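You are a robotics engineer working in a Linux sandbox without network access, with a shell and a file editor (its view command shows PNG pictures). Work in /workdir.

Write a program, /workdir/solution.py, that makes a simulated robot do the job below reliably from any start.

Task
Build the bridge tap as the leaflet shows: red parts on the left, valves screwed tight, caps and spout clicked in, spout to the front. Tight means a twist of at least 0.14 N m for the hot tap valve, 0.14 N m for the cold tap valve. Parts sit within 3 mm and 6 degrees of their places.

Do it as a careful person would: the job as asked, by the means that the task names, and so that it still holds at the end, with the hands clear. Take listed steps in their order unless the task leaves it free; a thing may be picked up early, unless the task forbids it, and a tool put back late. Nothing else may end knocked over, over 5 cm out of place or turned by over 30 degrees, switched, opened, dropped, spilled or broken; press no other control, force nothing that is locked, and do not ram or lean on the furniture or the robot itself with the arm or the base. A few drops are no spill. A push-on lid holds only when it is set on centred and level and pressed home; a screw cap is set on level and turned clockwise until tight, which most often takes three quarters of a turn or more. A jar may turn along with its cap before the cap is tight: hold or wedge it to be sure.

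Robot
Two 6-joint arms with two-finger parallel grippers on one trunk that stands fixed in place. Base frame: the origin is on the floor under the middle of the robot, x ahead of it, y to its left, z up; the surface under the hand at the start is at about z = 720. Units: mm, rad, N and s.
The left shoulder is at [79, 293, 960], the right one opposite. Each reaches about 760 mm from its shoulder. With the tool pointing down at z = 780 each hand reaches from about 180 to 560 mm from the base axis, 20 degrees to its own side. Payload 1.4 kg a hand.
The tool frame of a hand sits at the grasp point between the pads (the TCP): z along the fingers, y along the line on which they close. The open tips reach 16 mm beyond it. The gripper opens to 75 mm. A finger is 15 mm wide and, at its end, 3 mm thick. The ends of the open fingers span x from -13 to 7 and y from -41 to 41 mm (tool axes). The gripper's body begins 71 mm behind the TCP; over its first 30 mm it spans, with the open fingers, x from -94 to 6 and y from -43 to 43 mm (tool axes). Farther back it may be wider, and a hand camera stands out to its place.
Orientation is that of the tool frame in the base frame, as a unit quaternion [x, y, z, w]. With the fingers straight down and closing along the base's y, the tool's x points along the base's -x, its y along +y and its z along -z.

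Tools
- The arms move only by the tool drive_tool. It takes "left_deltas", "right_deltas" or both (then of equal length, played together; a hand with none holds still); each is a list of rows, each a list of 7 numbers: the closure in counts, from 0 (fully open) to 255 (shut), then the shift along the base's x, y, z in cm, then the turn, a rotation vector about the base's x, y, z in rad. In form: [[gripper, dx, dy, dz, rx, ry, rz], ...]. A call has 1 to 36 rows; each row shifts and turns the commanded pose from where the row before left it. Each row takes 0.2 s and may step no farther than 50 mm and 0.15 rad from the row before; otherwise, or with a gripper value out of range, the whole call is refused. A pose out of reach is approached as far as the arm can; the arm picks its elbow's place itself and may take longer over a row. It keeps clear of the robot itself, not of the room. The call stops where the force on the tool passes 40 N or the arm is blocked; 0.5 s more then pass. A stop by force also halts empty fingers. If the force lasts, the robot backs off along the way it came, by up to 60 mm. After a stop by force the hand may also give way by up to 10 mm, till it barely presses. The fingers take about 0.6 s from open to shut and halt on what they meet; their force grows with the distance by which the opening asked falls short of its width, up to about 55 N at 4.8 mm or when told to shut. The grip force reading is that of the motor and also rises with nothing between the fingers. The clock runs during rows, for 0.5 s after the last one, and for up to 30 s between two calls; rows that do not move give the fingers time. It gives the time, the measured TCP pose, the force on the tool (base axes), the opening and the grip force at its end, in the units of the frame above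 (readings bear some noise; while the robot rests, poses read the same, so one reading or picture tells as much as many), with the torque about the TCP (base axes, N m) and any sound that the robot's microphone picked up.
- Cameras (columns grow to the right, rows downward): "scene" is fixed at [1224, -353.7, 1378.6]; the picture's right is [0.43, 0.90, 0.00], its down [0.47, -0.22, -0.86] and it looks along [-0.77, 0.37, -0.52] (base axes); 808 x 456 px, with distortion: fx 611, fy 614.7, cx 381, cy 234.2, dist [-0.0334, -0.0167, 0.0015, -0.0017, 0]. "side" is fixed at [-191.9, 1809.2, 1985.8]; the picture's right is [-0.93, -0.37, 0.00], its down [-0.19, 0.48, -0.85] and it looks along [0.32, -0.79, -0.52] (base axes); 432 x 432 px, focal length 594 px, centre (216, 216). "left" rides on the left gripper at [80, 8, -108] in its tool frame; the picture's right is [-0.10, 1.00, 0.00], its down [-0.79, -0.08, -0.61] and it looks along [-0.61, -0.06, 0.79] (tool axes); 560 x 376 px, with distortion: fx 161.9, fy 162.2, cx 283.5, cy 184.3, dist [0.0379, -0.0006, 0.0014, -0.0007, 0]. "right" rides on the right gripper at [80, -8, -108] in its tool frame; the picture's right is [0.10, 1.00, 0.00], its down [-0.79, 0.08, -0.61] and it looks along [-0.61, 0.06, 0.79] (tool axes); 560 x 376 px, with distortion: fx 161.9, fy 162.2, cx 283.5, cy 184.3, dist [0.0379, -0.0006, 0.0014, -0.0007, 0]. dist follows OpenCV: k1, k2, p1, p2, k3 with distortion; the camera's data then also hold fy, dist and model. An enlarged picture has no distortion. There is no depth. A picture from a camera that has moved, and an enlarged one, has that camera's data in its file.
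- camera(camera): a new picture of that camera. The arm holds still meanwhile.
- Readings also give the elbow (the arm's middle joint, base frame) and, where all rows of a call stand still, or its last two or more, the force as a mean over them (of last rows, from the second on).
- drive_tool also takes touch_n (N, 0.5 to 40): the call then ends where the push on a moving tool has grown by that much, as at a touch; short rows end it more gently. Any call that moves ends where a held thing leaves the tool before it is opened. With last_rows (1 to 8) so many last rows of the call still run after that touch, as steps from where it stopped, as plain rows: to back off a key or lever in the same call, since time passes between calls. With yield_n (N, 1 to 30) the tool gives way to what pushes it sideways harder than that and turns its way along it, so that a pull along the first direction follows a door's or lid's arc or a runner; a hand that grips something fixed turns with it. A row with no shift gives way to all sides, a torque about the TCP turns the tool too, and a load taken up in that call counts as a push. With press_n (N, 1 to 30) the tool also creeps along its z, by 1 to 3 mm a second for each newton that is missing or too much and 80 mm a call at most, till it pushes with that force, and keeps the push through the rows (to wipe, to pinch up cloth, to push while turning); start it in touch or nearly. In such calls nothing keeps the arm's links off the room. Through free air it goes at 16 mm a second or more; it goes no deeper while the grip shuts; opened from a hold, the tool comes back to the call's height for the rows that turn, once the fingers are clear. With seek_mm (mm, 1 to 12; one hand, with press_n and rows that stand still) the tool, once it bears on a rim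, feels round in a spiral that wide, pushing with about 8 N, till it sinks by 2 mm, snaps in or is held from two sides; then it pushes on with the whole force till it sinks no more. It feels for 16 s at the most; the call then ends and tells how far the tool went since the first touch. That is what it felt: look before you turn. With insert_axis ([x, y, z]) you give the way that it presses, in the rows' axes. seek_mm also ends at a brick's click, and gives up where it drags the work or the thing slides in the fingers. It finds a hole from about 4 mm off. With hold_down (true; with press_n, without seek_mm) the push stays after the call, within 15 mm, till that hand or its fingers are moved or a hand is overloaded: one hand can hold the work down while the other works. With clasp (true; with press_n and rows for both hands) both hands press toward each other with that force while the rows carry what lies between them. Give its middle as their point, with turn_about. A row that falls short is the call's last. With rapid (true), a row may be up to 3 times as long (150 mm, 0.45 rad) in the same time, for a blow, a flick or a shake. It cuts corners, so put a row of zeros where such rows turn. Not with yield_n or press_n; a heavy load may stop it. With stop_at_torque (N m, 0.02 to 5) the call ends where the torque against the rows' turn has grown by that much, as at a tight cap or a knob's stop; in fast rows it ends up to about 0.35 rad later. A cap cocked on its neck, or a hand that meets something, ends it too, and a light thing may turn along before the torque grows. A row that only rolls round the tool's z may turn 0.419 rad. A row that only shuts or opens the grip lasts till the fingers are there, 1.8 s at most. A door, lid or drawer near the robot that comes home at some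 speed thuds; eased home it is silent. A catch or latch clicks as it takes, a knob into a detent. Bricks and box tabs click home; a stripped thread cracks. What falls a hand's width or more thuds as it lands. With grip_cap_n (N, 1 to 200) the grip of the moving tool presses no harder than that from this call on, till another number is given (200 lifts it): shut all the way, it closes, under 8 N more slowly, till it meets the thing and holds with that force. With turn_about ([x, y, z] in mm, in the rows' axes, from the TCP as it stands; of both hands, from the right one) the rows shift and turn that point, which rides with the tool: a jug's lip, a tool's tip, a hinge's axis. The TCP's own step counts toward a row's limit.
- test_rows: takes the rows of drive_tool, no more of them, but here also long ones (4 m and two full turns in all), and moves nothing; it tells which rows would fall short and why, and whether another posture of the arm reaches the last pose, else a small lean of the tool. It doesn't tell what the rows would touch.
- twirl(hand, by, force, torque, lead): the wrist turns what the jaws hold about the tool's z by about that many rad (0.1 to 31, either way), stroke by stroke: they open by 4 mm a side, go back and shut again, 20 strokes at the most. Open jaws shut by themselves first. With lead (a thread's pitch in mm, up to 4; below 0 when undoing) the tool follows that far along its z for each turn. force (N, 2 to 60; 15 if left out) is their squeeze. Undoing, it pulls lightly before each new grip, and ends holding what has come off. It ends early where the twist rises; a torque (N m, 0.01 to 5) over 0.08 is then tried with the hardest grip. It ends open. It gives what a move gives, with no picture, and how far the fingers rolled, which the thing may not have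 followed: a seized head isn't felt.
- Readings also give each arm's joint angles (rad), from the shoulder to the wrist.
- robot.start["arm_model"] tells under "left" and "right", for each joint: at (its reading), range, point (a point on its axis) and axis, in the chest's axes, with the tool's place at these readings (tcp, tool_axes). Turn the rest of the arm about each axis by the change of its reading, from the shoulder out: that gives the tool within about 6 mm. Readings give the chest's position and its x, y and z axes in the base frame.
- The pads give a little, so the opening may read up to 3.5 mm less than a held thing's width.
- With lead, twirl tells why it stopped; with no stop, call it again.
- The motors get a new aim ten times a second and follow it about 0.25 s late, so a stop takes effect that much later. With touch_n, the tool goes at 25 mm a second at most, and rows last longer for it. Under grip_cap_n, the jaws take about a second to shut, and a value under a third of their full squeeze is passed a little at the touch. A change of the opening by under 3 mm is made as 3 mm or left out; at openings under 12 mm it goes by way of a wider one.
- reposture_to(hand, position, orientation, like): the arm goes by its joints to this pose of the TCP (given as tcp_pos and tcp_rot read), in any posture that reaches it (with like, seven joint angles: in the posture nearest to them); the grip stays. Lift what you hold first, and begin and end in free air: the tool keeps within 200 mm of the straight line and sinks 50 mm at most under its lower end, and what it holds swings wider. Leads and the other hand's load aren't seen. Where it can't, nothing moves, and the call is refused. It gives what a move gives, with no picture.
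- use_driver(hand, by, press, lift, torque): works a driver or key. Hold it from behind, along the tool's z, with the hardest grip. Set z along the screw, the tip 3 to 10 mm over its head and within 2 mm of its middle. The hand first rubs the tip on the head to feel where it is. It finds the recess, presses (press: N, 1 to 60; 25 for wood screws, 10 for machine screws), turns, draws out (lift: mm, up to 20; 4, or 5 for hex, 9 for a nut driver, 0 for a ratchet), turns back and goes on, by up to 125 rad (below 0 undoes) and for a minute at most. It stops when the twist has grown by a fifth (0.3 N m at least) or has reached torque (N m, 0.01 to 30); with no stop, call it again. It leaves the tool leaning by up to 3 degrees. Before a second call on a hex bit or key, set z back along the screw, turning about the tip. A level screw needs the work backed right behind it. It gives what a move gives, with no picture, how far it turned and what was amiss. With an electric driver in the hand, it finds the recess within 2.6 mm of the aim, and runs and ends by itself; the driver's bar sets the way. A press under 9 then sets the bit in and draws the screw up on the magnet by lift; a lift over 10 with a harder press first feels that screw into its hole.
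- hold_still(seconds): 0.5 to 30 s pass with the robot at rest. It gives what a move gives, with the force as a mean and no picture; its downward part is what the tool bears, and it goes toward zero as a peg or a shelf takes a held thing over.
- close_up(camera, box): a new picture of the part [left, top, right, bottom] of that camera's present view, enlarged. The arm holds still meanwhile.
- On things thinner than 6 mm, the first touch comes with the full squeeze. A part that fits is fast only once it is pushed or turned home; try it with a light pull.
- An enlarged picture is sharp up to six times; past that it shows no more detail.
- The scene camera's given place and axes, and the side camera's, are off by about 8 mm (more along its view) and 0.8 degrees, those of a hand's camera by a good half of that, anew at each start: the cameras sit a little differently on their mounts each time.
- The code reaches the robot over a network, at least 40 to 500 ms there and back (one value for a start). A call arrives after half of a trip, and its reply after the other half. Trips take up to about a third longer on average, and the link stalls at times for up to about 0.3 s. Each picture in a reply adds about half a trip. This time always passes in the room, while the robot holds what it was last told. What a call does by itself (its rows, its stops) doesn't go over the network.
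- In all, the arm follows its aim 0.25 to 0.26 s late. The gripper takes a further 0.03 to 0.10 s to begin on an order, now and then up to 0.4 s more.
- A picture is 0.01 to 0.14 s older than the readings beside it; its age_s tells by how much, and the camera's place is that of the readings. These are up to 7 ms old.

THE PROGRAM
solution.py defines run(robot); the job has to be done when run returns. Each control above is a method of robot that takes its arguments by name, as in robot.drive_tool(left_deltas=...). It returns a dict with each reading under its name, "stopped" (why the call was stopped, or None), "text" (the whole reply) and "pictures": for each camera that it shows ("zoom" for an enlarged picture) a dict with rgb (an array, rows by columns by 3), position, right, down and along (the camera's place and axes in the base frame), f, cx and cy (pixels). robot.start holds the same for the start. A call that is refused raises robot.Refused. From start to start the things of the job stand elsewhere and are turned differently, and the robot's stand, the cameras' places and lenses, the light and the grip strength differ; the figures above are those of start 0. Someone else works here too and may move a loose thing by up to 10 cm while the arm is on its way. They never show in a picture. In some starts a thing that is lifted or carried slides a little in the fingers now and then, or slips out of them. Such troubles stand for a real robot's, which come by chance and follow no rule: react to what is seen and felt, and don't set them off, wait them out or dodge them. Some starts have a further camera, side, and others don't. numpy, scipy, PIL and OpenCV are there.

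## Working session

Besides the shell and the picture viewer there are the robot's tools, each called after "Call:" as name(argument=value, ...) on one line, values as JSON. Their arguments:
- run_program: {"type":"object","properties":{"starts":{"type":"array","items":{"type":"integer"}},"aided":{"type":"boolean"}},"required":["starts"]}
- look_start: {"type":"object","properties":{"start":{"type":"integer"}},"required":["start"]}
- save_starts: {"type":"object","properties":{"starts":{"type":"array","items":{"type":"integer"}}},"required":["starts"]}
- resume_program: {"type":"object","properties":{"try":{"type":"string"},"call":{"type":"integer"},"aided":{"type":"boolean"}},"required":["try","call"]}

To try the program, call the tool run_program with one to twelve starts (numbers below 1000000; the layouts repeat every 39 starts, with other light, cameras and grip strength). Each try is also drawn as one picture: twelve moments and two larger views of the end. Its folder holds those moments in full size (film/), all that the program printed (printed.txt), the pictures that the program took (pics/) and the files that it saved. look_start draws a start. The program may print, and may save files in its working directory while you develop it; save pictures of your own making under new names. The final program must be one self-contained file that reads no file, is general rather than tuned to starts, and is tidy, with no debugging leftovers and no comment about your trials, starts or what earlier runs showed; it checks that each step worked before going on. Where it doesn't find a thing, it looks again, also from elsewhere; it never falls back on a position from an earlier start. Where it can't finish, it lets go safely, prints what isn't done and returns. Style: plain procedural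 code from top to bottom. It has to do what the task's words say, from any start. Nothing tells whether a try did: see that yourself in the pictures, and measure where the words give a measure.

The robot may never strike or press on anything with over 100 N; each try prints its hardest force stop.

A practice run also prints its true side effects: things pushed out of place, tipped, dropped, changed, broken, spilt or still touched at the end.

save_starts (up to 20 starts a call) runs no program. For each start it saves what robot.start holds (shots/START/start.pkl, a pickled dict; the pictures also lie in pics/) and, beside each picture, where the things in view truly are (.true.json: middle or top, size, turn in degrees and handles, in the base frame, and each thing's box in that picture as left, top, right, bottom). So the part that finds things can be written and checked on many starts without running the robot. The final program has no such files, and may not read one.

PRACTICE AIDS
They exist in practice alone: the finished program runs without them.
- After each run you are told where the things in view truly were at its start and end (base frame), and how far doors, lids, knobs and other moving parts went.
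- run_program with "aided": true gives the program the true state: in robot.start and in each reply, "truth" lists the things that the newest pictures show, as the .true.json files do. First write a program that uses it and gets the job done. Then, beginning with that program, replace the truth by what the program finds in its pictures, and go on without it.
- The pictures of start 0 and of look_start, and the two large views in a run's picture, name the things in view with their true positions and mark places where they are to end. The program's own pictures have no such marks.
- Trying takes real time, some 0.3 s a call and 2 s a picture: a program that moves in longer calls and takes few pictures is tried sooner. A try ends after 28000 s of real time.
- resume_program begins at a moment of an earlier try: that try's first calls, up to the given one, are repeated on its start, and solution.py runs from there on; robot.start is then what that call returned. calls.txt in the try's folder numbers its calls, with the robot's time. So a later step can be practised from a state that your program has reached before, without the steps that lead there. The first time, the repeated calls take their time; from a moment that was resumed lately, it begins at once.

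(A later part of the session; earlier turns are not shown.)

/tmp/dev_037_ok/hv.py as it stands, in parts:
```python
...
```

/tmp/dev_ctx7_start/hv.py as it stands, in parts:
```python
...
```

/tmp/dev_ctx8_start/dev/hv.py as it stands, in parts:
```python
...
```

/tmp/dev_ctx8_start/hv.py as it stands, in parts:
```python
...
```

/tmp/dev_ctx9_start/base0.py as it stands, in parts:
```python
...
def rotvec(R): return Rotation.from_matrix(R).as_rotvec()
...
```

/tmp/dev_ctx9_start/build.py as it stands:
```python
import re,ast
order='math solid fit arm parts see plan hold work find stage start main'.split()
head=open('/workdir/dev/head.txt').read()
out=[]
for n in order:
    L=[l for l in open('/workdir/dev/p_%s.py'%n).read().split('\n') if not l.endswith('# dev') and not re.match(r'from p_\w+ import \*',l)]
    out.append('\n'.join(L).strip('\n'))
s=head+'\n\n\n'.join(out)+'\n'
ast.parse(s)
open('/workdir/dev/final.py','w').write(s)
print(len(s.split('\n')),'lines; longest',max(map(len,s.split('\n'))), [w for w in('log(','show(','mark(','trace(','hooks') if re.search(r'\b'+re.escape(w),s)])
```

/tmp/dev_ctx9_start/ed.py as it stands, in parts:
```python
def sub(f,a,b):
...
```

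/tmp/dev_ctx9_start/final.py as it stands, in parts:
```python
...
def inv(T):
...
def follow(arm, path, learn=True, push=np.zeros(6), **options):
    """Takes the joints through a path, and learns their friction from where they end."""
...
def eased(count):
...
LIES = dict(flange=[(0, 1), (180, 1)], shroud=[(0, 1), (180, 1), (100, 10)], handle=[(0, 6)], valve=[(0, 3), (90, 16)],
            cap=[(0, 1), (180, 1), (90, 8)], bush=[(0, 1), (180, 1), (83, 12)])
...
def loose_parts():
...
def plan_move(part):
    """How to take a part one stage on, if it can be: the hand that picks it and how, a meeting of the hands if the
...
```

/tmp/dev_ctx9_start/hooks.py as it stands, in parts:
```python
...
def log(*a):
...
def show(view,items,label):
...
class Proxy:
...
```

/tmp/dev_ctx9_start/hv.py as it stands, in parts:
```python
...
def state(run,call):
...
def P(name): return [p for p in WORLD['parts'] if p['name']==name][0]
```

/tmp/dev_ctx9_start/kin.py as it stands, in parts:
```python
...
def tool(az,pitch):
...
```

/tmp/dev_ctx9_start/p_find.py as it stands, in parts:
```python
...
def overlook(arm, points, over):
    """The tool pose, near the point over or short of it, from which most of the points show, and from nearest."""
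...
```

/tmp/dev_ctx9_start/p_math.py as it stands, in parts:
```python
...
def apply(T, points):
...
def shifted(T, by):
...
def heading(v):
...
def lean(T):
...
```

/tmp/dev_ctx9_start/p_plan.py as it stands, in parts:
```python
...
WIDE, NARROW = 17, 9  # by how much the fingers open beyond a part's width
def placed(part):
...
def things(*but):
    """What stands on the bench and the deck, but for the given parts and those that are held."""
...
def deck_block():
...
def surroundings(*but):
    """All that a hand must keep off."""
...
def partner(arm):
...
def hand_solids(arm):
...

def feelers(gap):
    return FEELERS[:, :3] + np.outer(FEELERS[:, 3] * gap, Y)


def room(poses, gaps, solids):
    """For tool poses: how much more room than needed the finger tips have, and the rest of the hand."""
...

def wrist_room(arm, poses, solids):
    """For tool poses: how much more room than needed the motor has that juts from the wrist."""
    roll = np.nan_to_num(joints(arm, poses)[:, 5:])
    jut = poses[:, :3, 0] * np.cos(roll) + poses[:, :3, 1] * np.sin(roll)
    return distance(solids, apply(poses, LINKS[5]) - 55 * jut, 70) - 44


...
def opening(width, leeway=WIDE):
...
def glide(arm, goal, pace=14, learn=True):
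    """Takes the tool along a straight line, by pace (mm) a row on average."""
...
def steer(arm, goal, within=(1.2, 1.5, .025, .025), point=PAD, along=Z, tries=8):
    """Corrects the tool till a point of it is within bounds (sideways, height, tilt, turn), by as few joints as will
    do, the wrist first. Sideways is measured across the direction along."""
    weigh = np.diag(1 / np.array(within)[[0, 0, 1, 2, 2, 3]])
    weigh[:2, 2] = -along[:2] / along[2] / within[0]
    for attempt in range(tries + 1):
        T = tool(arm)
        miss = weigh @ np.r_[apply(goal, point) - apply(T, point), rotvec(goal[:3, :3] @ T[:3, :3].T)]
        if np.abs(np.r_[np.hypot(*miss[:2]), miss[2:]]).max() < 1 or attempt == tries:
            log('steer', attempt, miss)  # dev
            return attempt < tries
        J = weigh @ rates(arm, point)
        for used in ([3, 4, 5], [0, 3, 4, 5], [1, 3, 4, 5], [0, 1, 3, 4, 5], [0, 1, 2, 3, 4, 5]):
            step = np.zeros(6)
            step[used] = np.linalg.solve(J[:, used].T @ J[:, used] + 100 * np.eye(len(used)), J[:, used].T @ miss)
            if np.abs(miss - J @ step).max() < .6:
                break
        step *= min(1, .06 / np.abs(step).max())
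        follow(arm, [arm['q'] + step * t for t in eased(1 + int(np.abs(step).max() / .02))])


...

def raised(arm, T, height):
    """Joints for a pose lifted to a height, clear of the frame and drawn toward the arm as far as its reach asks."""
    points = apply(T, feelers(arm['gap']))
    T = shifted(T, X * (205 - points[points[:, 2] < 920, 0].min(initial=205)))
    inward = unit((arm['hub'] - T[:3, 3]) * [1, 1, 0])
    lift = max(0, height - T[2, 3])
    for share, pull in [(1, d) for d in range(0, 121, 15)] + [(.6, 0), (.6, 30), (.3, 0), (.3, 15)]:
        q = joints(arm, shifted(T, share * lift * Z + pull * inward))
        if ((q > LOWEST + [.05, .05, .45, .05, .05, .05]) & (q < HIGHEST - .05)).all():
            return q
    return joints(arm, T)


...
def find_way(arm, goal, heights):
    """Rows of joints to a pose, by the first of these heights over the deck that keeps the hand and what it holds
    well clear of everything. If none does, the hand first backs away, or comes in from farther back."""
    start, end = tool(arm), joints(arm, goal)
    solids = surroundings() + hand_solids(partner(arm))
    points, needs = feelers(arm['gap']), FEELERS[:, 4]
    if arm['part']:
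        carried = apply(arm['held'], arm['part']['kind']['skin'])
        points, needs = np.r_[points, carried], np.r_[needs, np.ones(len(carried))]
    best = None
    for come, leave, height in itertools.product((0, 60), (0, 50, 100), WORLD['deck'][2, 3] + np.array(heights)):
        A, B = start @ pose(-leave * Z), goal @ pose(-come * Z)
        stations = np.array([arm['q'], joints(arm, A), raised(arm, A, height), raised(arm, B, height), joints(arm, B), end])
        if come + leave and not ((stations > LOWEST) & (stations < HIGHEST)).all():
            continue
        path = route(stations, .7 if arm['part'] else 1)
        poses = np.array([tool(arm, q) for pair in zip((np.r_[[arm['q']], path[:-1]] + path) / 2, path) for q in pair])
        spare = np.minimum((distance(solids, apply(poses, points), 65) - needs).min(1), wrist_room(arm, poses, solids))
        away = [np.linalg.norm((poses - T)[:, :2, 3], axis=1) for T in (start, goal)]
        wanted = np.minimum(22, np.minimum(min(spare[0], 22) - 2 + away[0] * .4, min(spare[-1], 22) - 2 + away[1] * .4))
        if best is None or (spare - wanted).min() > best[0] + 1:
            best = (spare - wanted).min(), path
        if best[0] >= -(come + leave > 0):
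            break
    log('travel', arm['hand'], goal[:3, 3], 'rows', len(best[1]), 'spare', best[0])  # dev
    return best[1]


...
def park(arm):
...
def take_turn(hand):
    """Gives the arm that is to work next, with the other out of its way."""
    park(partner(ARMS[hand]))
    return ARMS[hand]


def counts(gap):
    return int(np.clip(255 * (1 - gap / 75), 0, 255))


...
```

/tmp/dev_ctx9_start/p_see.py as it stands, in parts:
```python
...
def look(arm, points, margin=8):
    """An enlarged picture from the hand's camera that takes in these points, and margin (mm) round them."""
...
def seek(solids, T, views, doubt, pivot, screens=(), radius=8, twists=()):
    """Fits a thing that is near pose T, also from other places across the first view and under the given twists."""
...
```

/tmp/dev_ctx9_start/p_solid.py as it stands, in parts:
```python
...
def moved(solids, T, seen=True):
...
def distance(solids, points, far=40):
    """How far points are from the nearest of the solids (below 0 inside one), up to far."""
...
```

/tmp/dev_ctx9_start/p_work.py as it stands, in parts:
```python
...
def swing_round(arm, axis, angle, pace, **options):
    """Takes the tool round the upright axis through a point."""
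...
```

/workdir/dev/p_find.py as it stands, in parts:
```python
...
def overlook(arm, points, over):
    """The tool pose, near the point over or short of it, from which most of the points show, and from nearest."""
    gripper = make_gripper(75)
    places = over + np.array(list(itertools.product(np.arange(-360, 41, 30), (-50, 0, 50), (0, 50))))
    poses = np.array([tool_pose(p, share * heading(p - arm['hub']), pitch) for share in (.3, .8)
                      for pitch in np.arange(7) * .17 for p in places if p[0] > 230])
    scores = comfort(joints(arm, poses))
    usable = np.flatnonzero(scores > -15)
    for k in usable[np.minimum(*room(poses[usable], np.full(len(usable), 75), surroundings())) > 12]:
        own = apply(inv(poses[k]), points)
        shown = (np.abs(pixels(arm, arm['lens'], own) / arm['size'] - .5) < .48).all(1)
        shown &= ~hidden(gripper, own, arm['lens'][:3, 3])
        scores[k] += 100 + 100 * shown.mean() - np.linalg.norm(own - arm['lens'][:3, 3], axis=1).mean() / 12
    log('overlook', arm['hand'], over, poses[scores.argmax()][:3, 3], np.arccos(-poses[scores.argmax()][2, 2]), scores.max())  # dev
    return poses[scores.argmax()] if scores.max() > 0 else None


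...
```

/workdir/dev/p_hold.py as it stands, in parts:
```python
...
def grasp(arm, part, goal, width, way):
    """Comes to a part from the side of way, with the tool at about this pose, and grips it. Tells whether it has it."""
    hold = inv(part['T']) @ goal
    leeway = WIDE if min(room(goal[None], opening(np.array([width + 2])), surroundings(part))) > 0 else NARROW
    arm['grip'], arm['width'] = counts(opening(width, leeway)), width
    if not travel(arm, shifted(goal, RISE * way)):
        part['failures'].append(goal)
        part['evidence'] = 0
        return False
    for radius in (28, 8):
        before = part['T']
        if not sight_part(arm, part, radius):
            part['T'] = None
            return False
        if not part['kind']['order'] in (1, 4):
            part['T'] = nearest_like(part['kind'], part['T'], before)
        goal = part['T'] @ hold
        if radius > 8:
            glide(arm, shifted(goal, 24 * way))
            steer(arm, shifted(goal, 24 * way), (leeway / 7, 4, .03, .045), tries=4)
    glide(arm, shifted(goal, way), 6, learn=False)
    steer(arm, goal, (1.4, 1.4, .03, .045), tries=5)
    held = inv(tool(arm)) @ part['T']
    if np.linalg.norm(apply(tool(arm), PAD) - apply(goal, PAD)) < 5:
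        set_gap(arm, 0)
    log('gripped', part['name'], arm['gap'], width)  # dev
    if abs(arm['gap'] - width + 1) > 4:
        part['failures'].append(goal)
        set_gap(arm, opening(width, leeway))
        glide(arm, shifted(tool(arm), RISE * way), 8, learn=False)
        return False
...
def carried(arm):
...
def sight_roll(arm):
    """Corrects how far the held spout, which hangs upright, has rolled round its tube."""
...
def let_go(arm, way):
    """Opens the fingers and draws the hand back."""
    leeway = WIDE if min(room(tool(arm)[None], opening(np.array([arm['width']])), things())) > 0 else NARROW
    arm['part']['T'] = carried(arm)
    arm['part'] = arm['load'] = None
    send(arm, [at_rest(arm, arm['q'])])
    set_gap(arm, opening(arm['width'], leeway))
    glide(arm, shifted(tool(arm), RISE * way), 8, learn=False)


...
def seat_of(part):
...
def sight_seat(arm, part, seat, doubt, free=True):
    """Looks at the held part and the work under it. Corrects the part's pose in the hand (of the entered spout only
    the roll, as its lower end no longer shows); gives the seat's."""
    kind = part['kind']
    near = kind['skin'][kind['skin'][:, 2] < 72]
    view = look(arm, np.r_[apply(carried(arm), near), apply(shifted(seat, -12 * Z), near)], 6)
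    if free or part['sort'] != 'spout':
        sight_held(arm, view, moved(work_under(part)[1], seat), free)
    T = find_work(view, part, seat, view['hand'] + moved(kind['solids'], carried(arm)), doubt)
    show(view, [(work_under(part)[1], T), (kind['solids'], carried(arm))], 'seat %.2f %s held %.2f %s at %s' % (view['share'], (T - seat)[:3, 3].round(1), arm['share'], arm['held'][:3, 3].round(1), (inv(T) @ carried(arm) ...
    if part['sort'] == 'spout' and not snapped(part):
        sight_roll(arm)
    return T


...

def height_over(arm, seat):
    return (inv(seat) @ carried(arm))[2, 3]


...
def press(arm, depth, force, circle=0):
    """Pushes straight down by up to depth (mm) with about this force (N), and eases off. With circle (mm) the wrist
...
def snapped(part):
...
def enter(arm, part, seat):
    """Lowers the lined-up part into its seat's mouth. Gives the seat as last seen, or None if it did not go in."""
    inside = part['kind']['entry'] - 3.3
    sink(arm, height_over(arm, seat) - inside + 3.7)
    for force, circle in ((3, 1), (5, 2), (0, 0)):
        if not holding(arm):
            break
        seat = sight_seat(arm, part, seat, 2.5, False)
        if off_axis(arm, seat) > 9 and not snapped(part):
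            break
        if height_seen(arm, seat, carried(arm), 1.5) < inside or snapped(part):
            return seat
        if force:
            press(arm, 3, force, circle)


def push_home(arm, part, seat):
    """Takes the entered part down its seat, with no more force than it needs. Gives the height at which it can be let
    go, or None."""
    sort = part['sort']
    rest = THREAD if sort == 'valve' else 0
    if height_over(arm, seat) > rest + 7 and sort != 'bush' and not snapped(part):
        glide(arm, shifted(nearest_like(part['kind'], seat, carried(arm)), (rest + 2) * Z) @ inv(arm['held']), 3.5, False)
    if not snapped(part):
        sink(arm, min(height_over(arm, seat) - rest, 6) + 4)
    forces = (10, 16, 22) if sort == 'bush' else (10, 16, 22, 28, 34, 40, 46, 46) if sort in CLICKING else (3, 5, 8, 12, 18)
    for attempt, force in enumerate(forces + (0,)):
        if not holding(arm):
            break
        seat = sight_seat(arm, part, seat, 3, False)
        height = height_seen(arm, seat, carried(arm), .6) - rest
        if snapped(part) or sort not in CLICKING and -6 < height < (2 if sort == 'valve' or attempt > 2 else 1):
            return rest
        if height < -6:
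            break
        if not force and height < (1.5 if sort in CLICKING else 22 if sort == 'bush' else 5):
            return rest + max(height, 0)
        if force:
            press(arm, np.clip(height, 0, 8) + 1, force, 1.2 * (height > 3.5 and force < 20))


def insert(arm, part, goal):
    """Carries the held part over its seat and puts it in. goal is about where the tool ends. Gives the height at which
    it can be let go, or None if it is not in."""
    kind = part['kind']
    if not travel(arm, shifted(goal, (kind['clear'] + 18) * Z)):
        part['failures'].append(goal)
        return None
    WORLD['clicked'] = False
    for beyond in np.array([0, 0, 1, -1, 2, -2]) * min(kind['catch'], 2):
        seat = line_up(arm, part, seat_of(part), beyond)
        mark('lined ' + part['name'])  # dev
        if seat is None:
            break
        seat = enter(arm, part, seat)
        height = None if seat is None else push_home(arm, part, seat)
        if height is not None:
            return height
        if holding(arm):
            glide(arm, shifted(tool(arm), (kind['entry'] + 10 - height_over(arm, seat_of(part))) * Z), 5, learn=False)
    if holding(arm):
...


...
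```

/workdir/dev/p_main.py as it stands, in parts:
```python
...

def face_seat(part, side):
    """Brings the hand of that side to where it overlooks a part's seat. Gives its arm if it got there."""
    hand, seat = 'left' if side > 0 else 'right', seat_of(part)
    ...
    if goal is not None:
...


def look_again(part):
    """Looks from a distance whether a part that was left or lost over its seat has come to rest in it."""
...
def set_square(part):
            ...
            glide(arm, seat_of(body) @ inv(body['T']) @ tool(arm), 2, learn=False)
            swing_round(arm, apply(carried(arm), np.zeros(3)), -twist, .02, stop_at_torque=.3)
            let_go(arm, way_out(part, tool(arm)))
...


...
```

View /tmp/m.png

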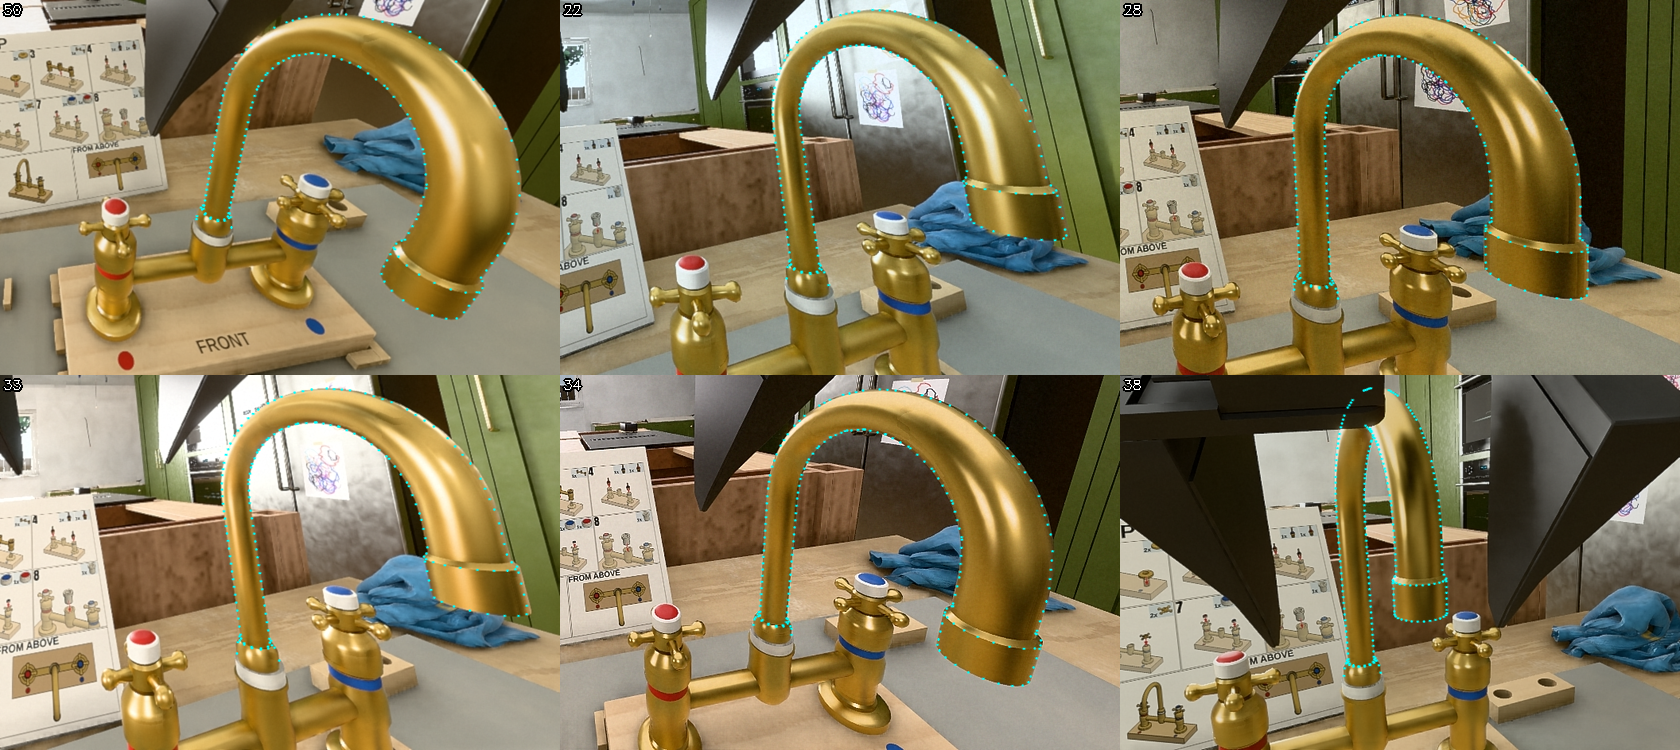

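```bash
cd /workdir/dev; cat > _e.py <<'E'
from ed import sub
import re
def cut(file,name):
    s=open(file).read()
    m=re.search(r'^def %s\(.*?(?=^(?:def |# ---|[A-Z_]+ = )|\Z)'%name,s,re.S|re.M)
    open(file,'w').write(s[:m.start()]+s[m.end():])
    return m.group(0).rstrip()+'\n'
over=cut('p_find.py','overlook');sw=cut('p_work.py','swing_round');face=cut('p_main.py','face_seat');car=cut('p_hold.py','carried')
over=over.replace("""    for k in usable[np.minimum(*room(poses[usable], np.full(len(usable), 75), surroundings())) > 12]:
""","""    spare = np.minimum(*room(poses[usable], np.full(len(usable), 75), surroundings() + burden(partner(arm))))
    for k in usable[spare > 12]:
""")
sub('p_plan.py','def feelers(gap):',car+'''

def burden(arm):
    """The solids of a hand that holds a part, with those of the part."""
    return hand_solids(arm) + moved(arm['part']['kind']['solids'], carried(arm)) if arm['part'] else []


def feelers(gap):''')
sub('p_plan.py','''    solids = surroundings() + hand_solids(partner(arm))
''','''    solids = surroundings() + (burden(partner(arm)) or hand_solids(partner(arm)))
''')
sub('p_plan.py','''        carried = apply(arm['held'], arm['part']['kind']['skin'])
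        points, needs = np.r_[points, carried], np.r_[needs, np.ones(len(carried))]
''','''        load = apply(arm['held'], arm['part']['kind']['skin'])
        points, needs = np.r_[points, load], np.r_[needs, np.ones(len(load))]
''')
sub('p_plan.py','def raised(arm',sw+'\n\ndef raised(arm')
sub('p_plan.py','''    """Gives the arm that is to work next, with the other out of its way."""
    park(partner(ARMS[hand]))
''','''    """Gives the arm that is to work next, with the other out of its way unless that one holds something."""
    if not partner(ARMS[hand])['part']:
        park(partner(ARMS[hand]))
''')
sub('p_plan.py','def counts(gap):',over+'\n\ndef counts(gap):')
sub('p_hold.py','def height_over(arm, seat):',face+'\n\ndef height_over(arm, seat):')
sub('p_hold.py','''    """Looks at the held part and the work under it. Corrects the part's pose in the hand (of the entered spout only
    the roll, as its lower end no longer shows); gives the seat's."""''','''    """Looks at the held part and the work under it. Corrects the part's pose in the hand (but not that of the entered
    spout, whose lower end no longer shows); gives the seat's."""''')
sub('p_hold.py',"""    if part['sort'] == 'spout' and not snapped(part):
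        sight_roll(arm)""","""    if free and part['sort'] == 'spout':
        sight_roll(arm)""")
sub('p_hold.py','def push_home(arm, part, seat):','''def aim_spout(arm, watcher, seat):
    """Turns the entered spout to the front, as the other hand's camera shows it. Once clicked in, it turns no more."""
    part = arm['part']
    for attempt in range(4):
        view = look(watcher, apply(seat_of(part), part['kind']['skin']))
        T, share = seek(part['kind']['solids'], seat_of(part), [view], [3, 3, 3, .03, .03, .1], np.zeros(3),
                        view['hand'] + hand_solids(arm) + things(), 10, [Z * a for a in (-.07, .07)])
        twist = heading((inv(seat_of(part)) @ T)[:3, 0])
        show(view, [(part['kind']['solids'], T)], 'aim %.2f yaw %.1f tilt %s off %s' % (share, np.degrees(twist), np.degrees(rotvec((inv(seat_of(part)) @ T)[:3, :3])[:2]).round(1), (T - seat_of(part))[:3, 3].round(1)))  # dev
        if share < .35 or abs(twist) < .01 or snapped(part):
            break
        swing_round(arm, seat[:3, 3], -twist, .01)


def push_home(arm, part, seat):''')
sub('p_hold.py',"""    for attempt, force in enumerate(forces + (0,)):
""","""    watcher = face_seat(part, -np.sign(arm['hub'][1])) if sort == 'spout' else None
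    for attempt, force in enumerate(forces + (0,)):
""")
sub('p_hold.py',"""        if force:
            press(arm, np.clip(height, 0, 8) + 1, force, 1.2 * (height > 3.5 and force < 20))
""","""        if force and watcher:
            aim_spout(arm, watcher, seat)
        if force:
            press(arm, np.clip(height, 0, 8) + 1, force, 1.2 * (height > 3.5 and force < 20))
""")
sub('p_hold.py',"""        height = None if seat is None else push_home(arm, part, seat)
""","""        height = None if seat is None else push_home(arm, part, seat)
        park(partner(arm))
""")
E
python3 _e.py; rm _e.py; cd ..; cat > /tmp/a4.py <<'E'
from hv import *
import re
for s in (22,28,50,33,37,26,31,38):
    run='041_start%d'%s
    L=open('/workdir/runs/%s/log.txt'%run).read().split('\n')
    i=max(k for k,l in enumerate(L) if 'MARK lined spout' in l)
    call=int(L[i][1:].split()[0]);state(run,call)
    arm=ARMS['right'];sp=P('spout');seat=seat_of(sp)
    goal=overlook(arm,apply(seat,sp['kind']['skin'][::5]),seat[:3,3]+[0,-80,130])
    print(s,(goal-seat)[:3,3].round(),(goal@arm['lens']-seat)[:3,3].round(),'room',room(goal[None],np.array([75.]),burden(ARMS['left'])))
    p=find_way(arm,goal,[0, 60, 100, 140, 180, 230, 290, 360])
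    poses=np.array([tool(arm,q) for q in p]);print('   path room',np.minimum(*room(poses,np.full(len(poses),75.),burden(ARMS['left']))).min())
E
./py /tmp/a4.py
```

```text
[622 0] overlook right [548.77 -12.18 972.13] [ 488.77  -62.18 1022.13] 0.85 179.92
22 [ -60. -130.  180.] [-193. -154.  189.] room (array([49.5]), array([14.]))
[622 0] travel right [ 488.77  -62.18 1022.13] rows 22 spare 4.00
   path room 14.0
[603 0] overlook right [ 561.95 -136.96  970.24] [ 501.95 -186.96 1020.24] 0.51 179.58
28 [ -60. -130.  180.] [-180. -152.  233.] room (array([49.5]), array([14.]))
[603 0] travel right [ 501.95 -186.96 1020.24] rows 17 spare 4.00
   path room 14.0
[667 0] overlook right [558.47  26.59 967.69] [ 528.47  -23.41 1017.69] 0.68 179.67
50 [ -30. -130.  180.] [-143. -189.  208.] room (array([49.5]), array([14.]))
[667 0] travel right [ 528.47  -23.41 1017.69] rows 22 spare 4.00
   path room 14.0
[693 0] overlook right [554.85 -18.06 968.26] [ 404.85   31.94 1018.26] 1.02 178.91
33 [-150.  -30.  180.] [-251. -108.  173.] room (array([32.07]), array([14.]))
[693 0] travel right [ 404.85   31.94 1018.26] rows 31 spare 1.96
   path room 14.0
[770 0] overlook right [ 584.57 -178.14  975.04] [ 554.57 -178.14 1025.04] 0.68 180.82
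37 [-30. -80. 180.] [-164. -107.  211.] room (array([33.81]), array([14.]))
[770 0] travel right [ 554.57 -178.14 1025.04] rows 17 spare 4.00
   path room 14.0
[728 0] overlook right [643.57 -70.95 973.26] [ 583.57 -120.95 1023.26] 1.02 179.79
26 [ -60. -130.  180.] [-188. -171.  170.] room (array([49.5]), array([14.]))
[728 0] travel right [ 583.57 -120.95 1023.26] rows 18 spare 4.00
   path room 14.0
[682 0] overlook right [ 555.91 -121.62  973.52] [ 495.91 -171.62 1023.52] 0.51 180.06
31 [ -60. -130.  180.] [-180. -145.  231.] room (array([49.5]), array([14.]))
[682 0] travel right [ 495.91 -171.62 1023.52] rows 18 spare 4.00
   path room 14.0
[642 0] overlook right [ 565.71 -159.06  972.36] [ 505.71 -209.06 1022.36] 0.68 180.36
38 [ -60. -130.  180.] [-193. -140.  212.] room (array([49.5]), array([14.]))
[642 0] travel right [ 505.71 -209.06 1022.36] rows 16 spare 4.00
   path room 14.0
```

```bash
cd /workdir; cat dev/wrapper.py; grep -n -B4 -A3 "stopped in" runs/041_start8/log.txt | grep -v "torque against\|torque grew" | cut -c1-260 | head -90
```

```text
import sys; sys.path.insert(0,'/workdir/dev')
import hooks, p_main
def run(robot):
    p_main.run(hooks.Proxy(robot))
353-[278 682] #156 seated 0.61 0.49 off [-0.9  0.  -0.2] h 0.1 yaw -45.7
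354-[280 683] #157 seated 0.61 0.47 off [-0.8  0.2  0. ] h 0.1 yaw -45.7
355-[281 688] steer 0 [ 0.29 -0.23  0.91 -0.05 -0.08  0.07]
356-[283 692] steer 1 [-0.19 -0.52  0.16  0.08  0.11  0.14]
358-[286 697] tighten gap 22.50 stopped True gone 0.47
359-[288 698] #158 seated 0.63 0.56 off [ 1.1  1.4 -0.5] h -0.1 yaw -45.9
360-[288 698] steer 0 [ 0.51 -0.22 -0.02  0.28  0.34  0.19]
362-[291 703] tighten gap 22.50 stopped True gone 0.04
363-[293 704] #159 seated 0.64 0.56 off [ 1.2  1.6 -0.3] h -0.1 yaw -45.8
364-[295 709] MARK cold valve cpu 142
--
417-[374 922] #178 seated 0.54 0.59 off [ 0.  -1.4 -0.9] h -0.2 yaw -32.3
418-[376 924] #179 seated 0.51 0.58 off [ 0.1 -1.1 -0.8] h -0.1 yaw -31.8
419-[377 928] steer 0 [ 0.05  0.46 -0.6   0.06  0.02  0.04]
420-[378 930] steer 0 [ 0.94  0.21  0.81 -0.07 -0.12 -0.03]
422-[381 933] tighten gap 22.50 stopped True gone 0.38
423-[383 935] #180 seated 0.40 0.50 off [-1.5 -0.8 -2.2] h -0.0 yaw -29.9
424-[383 935] steer 0 [ 0.43  0.67 -0.12 -0.1   0.15  0.95]
426-[386 940] tighten gap 22.50 stopped True gone 0.11
427-[388 941] #181 seated 0.40 0.50 off [-1.7 -1.  -2. ] h -0.1 yaw -30.1
428-[390 946] MARK hot shroud cpu 148
--
432-[392 952] paint hot shroud 0.00 136
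433-[394 956] steer 1 [ 0.35  0.14  0.84  0.38 -0.49 -0.1 ]
434-[395 956] #183 hot shroud 0.60 [ 0.   -0.48 -0.86]
435-[395 956] paint hot shroud 0.00 127
436:[396 959] REPLY ['stopped in row 8 (right hand): the force on the tool passed its limit at 42 N (the readings are from after the stop); the commanded pose is now the measured one'] [[-1.4, 0.2, -0.5], [0.0, -0.02, 0.05], [-3.7, -1.2, 3.9], [-0.17, -0.19, -
437:[399 964] REPLY ['stopped in row 6 (right hand): the force on the tool passed its limit at 41 N (the readings are from after the stop); the commanded pose is now the measured one'] [[-0.5, 0.3, 0.8], [0.0, 0.03, 0.0], [-3.7, -2.5, 6.4], [-0.22, -0.15, -0.2
438-[402 968] TRUTH cross handle [ 367. -129.  742.   37.] y96
439:[402 968] REPLY ['stopped in row 5 (right hand): the force on the tool passed its limit at 41 N (the readings are from after the stop); the commanded pose is now the measured one'] [[0.5, -0.3, -0.5], [0.02, 0.0, 0.02], [-4.2, -1.7, 6.4], [-0.24, -0.12, -0
440-[404 971] steer 5 [ 1.17  0.65 -8.49 -0.15  0.63  0.13]
441-[404 971] gripped hot shroud 54.00 37
442-[406 975] MARK hot shroud cpu 149
```

```bash
cd /workdir; sed -n 428,470p runs/041_start8/log.txt | cut -c1-200; python3 mont.py /tmp/m.png 2 runs/041_start8/v/18[2-5].jpg
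```

```text
[390 946] MARK hot shroud cpu 148
[390 946] PLAN hot shroud -0.35 right  None 0 [1, 13] -0.13 -0.23 0 0
[390 946] travel right [339.86  -0.16 794.05] rows 19 spare 4.00
[392 952] #182 hot shroud 0.73 [ 3.43 -4.57 -8.14]
[392 952] paint hot shroud 0.00 136
[394 956] steer 1 [ 0.35  0.14  0.84  0.38 -0.49 -0.1 ]
[395 956] #183 hot shroud 0.60 [ 0.   -0.48 -0.86]
[395 956] paint hot shroud 0.00 127
[396 959] REPLY ['stopped in row 8 (right hand): the force on the tool passed its limit at 42 N (the readings are from after the stop); the commanded pose is now the measured one'] [[-1.4, 0.2, -0.5],
[399 964] REPLY ['stopped in row 6 (right hand): the force on the tool passed its limit at 41 N (the readings are from after the stop); the commanded pose is now the measured one'] [[-0.5, 0.3, 0.8], 
[402 968] TRUTH cross handle [ 367. -129.  742.   37.] y96
[402 968] REPLY ['stopped in row 5 (right hand): the force on the tool passed its limit at 41 N (the readings are from after the stop); the commanded pose is now the measured one'] [[0.5, -0.3, -0.5],
[404 971] steer 5 [ 1.17  0.65 -8.49 -0.15  0.63  0.13]
[404 971] gripped hot shroud 54.00 37
[406 975] MARK hot shroud cpu 149
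[406 975] PLAN hot shroud -1.55 left  None 0 [0, 10] -1.42 -0.13 0 0
[406 975] travel right [ 270.   -470.    986.12] rows 25 spare 4.00
[407 982] travel left [344.22   1.31 787.43] rows 26 spare 2.00
[409 988] #184 hot shroud 0.83 [-1.16  3.38  3.78]
[409 988] paint hot shroud 0.00 148
[410 991] steer 0 [ 0.42 -0.73  0.44 -0.26 -0.1   0.01]
[411 991] #185 hot shroud 0.82 [-0.27  0.35 -0.21]
[411 991] paint hot shroud 0.00 139
[413 995] steer 1 [-0.21  0.83 -0.39  0.2   0.1  -0.05]
[414 997] gripped hot shroud 35.50 37
[415 1000] travel left [549.6  107.29 933.71] rows 22 spare 1.85
[417 1006] #186 seat 0.63 [1.5 0.1 0.2] held 0.74 [ 7.2  0.2 19.9] at [-1.5  1.7 65.5]
[417 1006] line up 0 off [-5.71  3.3 ] 53.50 tilt [-0.17 -0.11  0.  ]
[418 1008] steer 1 [ 0.19 -0.47 -0.08  0.11  0.06  0.01]
[422 1016] steer 3 [ 1.94 -0.92  0.53 -0.17 -0.33  0.06]
[423 1016] #187 seat 0.65 [-0.5  1.  -0. ] held 0.68 [ 7.5  0.1 19.6] at [-0.4 -0.6 16.5]
[423 1016] line up 1 off [-1.18 -0.29] 4.48 tilt [ 0.05 -0.65 -0.  ]
[424 1017] steer 1 [ 0.65 -0.04  0.44 -0.17 -0.31  0.01]
[425 1017] #188 seat 0.65 [ 0.1 -0.6 -0.1] held 0.68 [ 7.5  0.1 19.6] at [ 0.4  0.4 16.7]
[425 1017] line up 2 off [-0.41  0.68] 4.71 tilt [-0.29 -0.45 -0.  ]
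[428 1022] steer 3 [ 1.84 -0.72  0.35 -0.05 -0.41  0.06]
[429 1022] #189 seat 0.65 [ 0.5  0.6 -0.2] held 0.67 [ 7.5  0.1 19.6] at [-0.5 -0.6 17.1]
[429 1022] line up 3 off [-1.39 -0.24] 5.12 tilt [-0.22 -0.52  0.  ]
[432 1027] steer 3 [ 3.56 -1.73  0.33 -0.28 -0.5  -0.06]
[433 1027] #190 seat 0.64 [-0.3  0.3  0. ] held 0.68 [ 7.5  0.1 19.6] at [-0.6  0.3 17. ]
[433 1027] line up 4 off [-1.43  0.61] 5.04 tilt [-0.28 -0.64 -0.  ]
[436 1032] steer 3 [ 0.6  -0.99  0.15 -0.3  -0.25 -0.08]
[437 1032] #191 seat 0.65 [-0.  -1.   0.1] held 0.68 [ 7.5  0.1 19.6] at [ 0.7  1.2 17.6]
```

View /tmp/m.png

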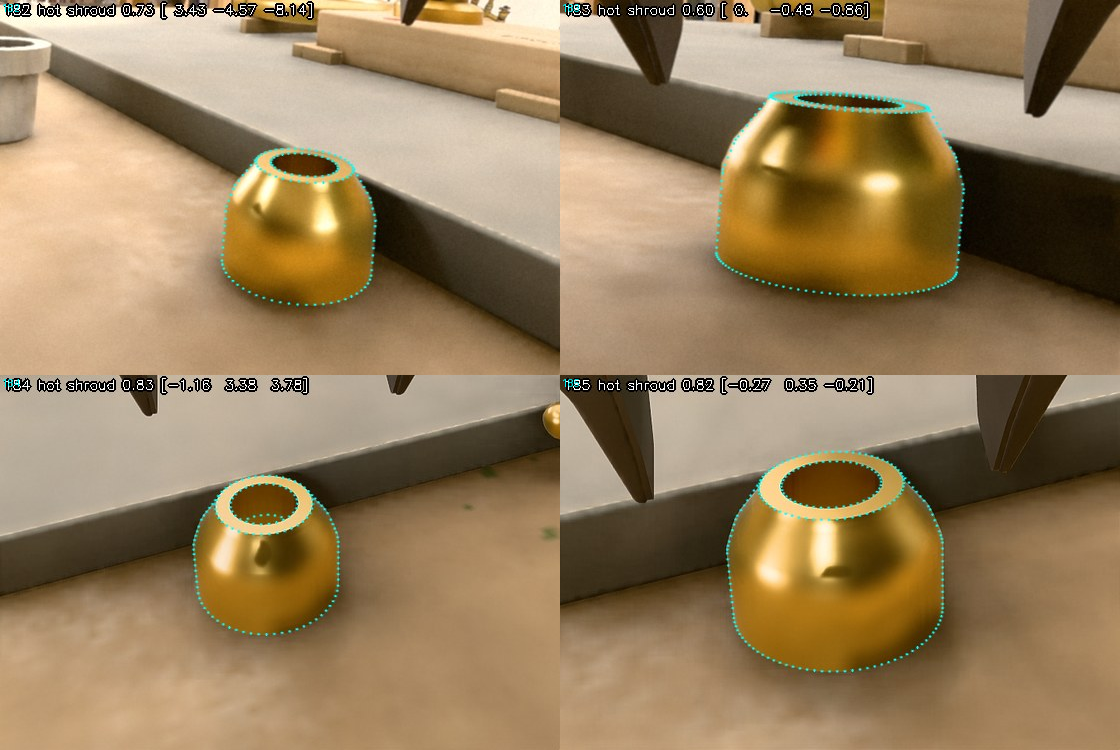

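```bash
cd /workdir; grep -n "SURVEY\|cross handle" runs/041_start8/log.txt | head -8 | cut -c1-400; cat > /tmp/a5.py <<'E'
from hv import *
run='041_start8'
state(run,390)
arm=ARMS['right'];part=P('hot shroud')
print('deck',WORLD['deck'][:3,3])
for p in loose_parts(): print(p['name'],p['T'][:3,3].round(1),np.degrees(lean(p['T'])).round(),p['evidence'].round())
plan=plan_move(part)
print(part['T'][:3,3])
g=plan['grip'];print(g.round(2))
for d in ([0,0,0],[3.4,-5,-9]):
  G=shifted(g,np.array(d))
  pts=apply(G,feelers(54.))
  for name,sol in [('bench',moved(BENCH,WORLD['deck'])),('deck',deck_block())]+[(p['name'],placed(p)) for p in loose_parts() if p is not part]:
    s=distance(sol,pts,52)-FEELERS[:,4]
    if s.min()<14: print(d,name,s.min().round(1),FEELERS[s.argmin()].round(),pts[s.argmin()].round())
E
./py /tmp/a5.py
```

```text
2:[1 6] TRUTH deck flange [431. 342. 744.   0.] y-146 valve shroud [ 318. -208.  732.  180.] y159 cross handle [ 439. -362.  746.    0.] y162
215:[106 308] SURVEY hot flange117:423,135,742,T0 cold flange192:422,346,743,T0 body80:368,-56,767,T5 hot valve112:653,-177,769,T0 cold valve84:653,-242,770,T0 hot shroud141:344,4,738,T0 cold shroud92:311,-204,736,T180 hot handle119:363,-124,742,T40 cold handle94:439,-356,744,T0 hot cap85:430,-192,740,T0 cold cap81:420,-256,739,T0 bush124:313,131,736,T0 spout90:607,293,753,T90
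345:[262 633] TRUTH cross handle [ 368. -129.  742.   39.] y95
438:[402 968] TRUTH cross handle [ 367. -129.  742.   37.] y96
564:[539 1221] TRUTH cross handle [561. 100. 882.   0.] y180
599:[576 1285] TRUTH cross handle [559. -80. 882.   0.] y179
793:[770 1635] TRUTH cross handle [561. -80. 882.   0.] y179
deck [554.43  15.08 766.12]
hot shroud [344.9   4.9 726.8] 0.0 142.0
cold shroud [ 312.1 -204.4  747.8] 180.0 92.0
hot handle [ 369.1 -124.8  736. ] 41.0 119.0
cold handle [ 439.1 -356.7  736.5] 0.0 95.0
hot cap [ 430.3 -192.2  734.7] 0.0 86.0
cold cap [ 421.  -256.6  733.8] 0.0 81.0
bush [313.5 131.9 719.4] 0.0 125.0
spout [664.7 399.9 754. ] 90.0 91.0
[390 0] PLAN hot shroud -0.35 right  None 0 [1, 13] -0.13 -0.23 0 0
[344.92   4.87 726.77]
[[ -0.43  -0.71   0.56 339.86]
 [ -0.43   0.71   0.56  -0.16]
 [ -0.79   0.    -0.61 744.05]
 [  0.     0.     0.     1.  ]]
[0, 0, 0] bench 1.7 [ 6. -3. 16. -0.  1.] [367. -15. 730.]
[3.4, -5, -9] bench -6.8 [-6. -3. 16. -0.  1.] [376. -15. 730.]
```

```bash
cd /workdir/dev; cat > _e.py <<'E'
from ed import sub
sub('p_plan.py',"""        follow(arm, [arm['q'] + step * t for t in eased(1 + int(np.abs(step).max() / .02))])
""","""        if not follow(arm, [arm['q'] + step * t for t in eased(1 + int(np.abs(step).max() / .02))]):
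            return False
""")
sub('p_plan.py','''def wrist_room(arm, poses, solids):''','''def room_at(T, gap, solids):
    return min(room(T[None], np.array([gap]), solids))[0]


def wrist_room(arm, poses, solids):''')
sub('p_hold.py',"""    hold = inv(part['T']) @ goal
    leeway = WIDE if min(room(goal[None], opening(np.array([width + 2])), surroundings(part))) > 0 else NARROW
""","""    hold, others = inv(part['T']) @ goal, surroundings(part)
    leeway = WIDE if room_at(goal, opening(width + 2), others) > 0 else NARROW
    least = min(room_at(goal, opening(width, leeway), others), 0) - 4.5
""")
sub('p_hold.py',"""        goal = part['T'] @ hold
        if radius > 8:
""","""        goal = part['T'] @ hold
        if radius > 8:
            if room_at(goal, opening(width, leeway), others) < least:
                log('NO ROOM', room_at(goal, opening(width, leeway), others), least)  # dev
                return False
""")
sub('p_hold.py',"""    glide(arm, shifted(goal, way), 6, learn=False)
    steer(arm, goal, (1.4, 1.4, .03, .045), tries=5)
""","""    if glide(arm, shifted(goal, way), 6, learn=False):
        steer(arm, goal, (1.4, 1.4, .03, .045), tries=5)
""")
sub('p_hold.py',"""    leeway = WIDE if min(room(tool(arm)[None], opening(np.array([arm['width']])), things())) > 0 else NARROW
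""","""    leeway = WIDE if room_at(tool(arm), opening(arm['width']), things()) > 0 else NARROW
""")
E
python3 _e.py; rm _e.py; cat > wrapper_probe.py <<'E'
import sys,os; sys.path.insert(0,'/workdir/dev')
import hooks, p_main
from p_main import *
real=p_main.install
def probing(part):
    if part['sort'] in LIES and not part['seated']:
        known=part['T'];hooks.log('PROBE empty',part['name']);look_again(part);hooks.log('PROBE ->',part['seated'],part['T'] is known)
        part.update(T=known,seated=False)
    ok=real(part)
    if ok and part['sort'] in LIES:
        known=part['T'];part['seated']=False;hooks.log('PROBE full',part['name']);look_again(part);hooks.log('PROBE ->',part['seated'],part['T'] is known)
        part.update(T=known,seated=True)
    return ok
def run(robot):
    if os.getcwd().endswith(('start23','start28','start50')): p_main.install=probing
    p_main.run(hooks.Proxy(robot))
E
cp wrapper_probe.py ../solution.py; cd ..; ./py /tmp/chk.py 2>&1 | tail -5; cd dev; python3 build.py | tail -3; python3 -m pyflakes final.py 2>&1 | head
```

```text
[659 0] line up 16 off [0.44 2.26] 7.95 tilt [-1.17 -0.27 16.49]
[659 0] #261 seat 0.45 [-0. -0. -0.] held 0.50 [74.8  0.5 29.7] at [ 1.7  0.9 31.5]
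[659 0] #262 roll 0.51 by -1.2 yaw -17.7 next 0.51
[659 0] line up 17 off [0.44 2.26] 7.96 tilt [-1.15 -0.27 17.66]
True
2274 lines; longest 138 ['log(']
python3.13: No module named pyflakes
```

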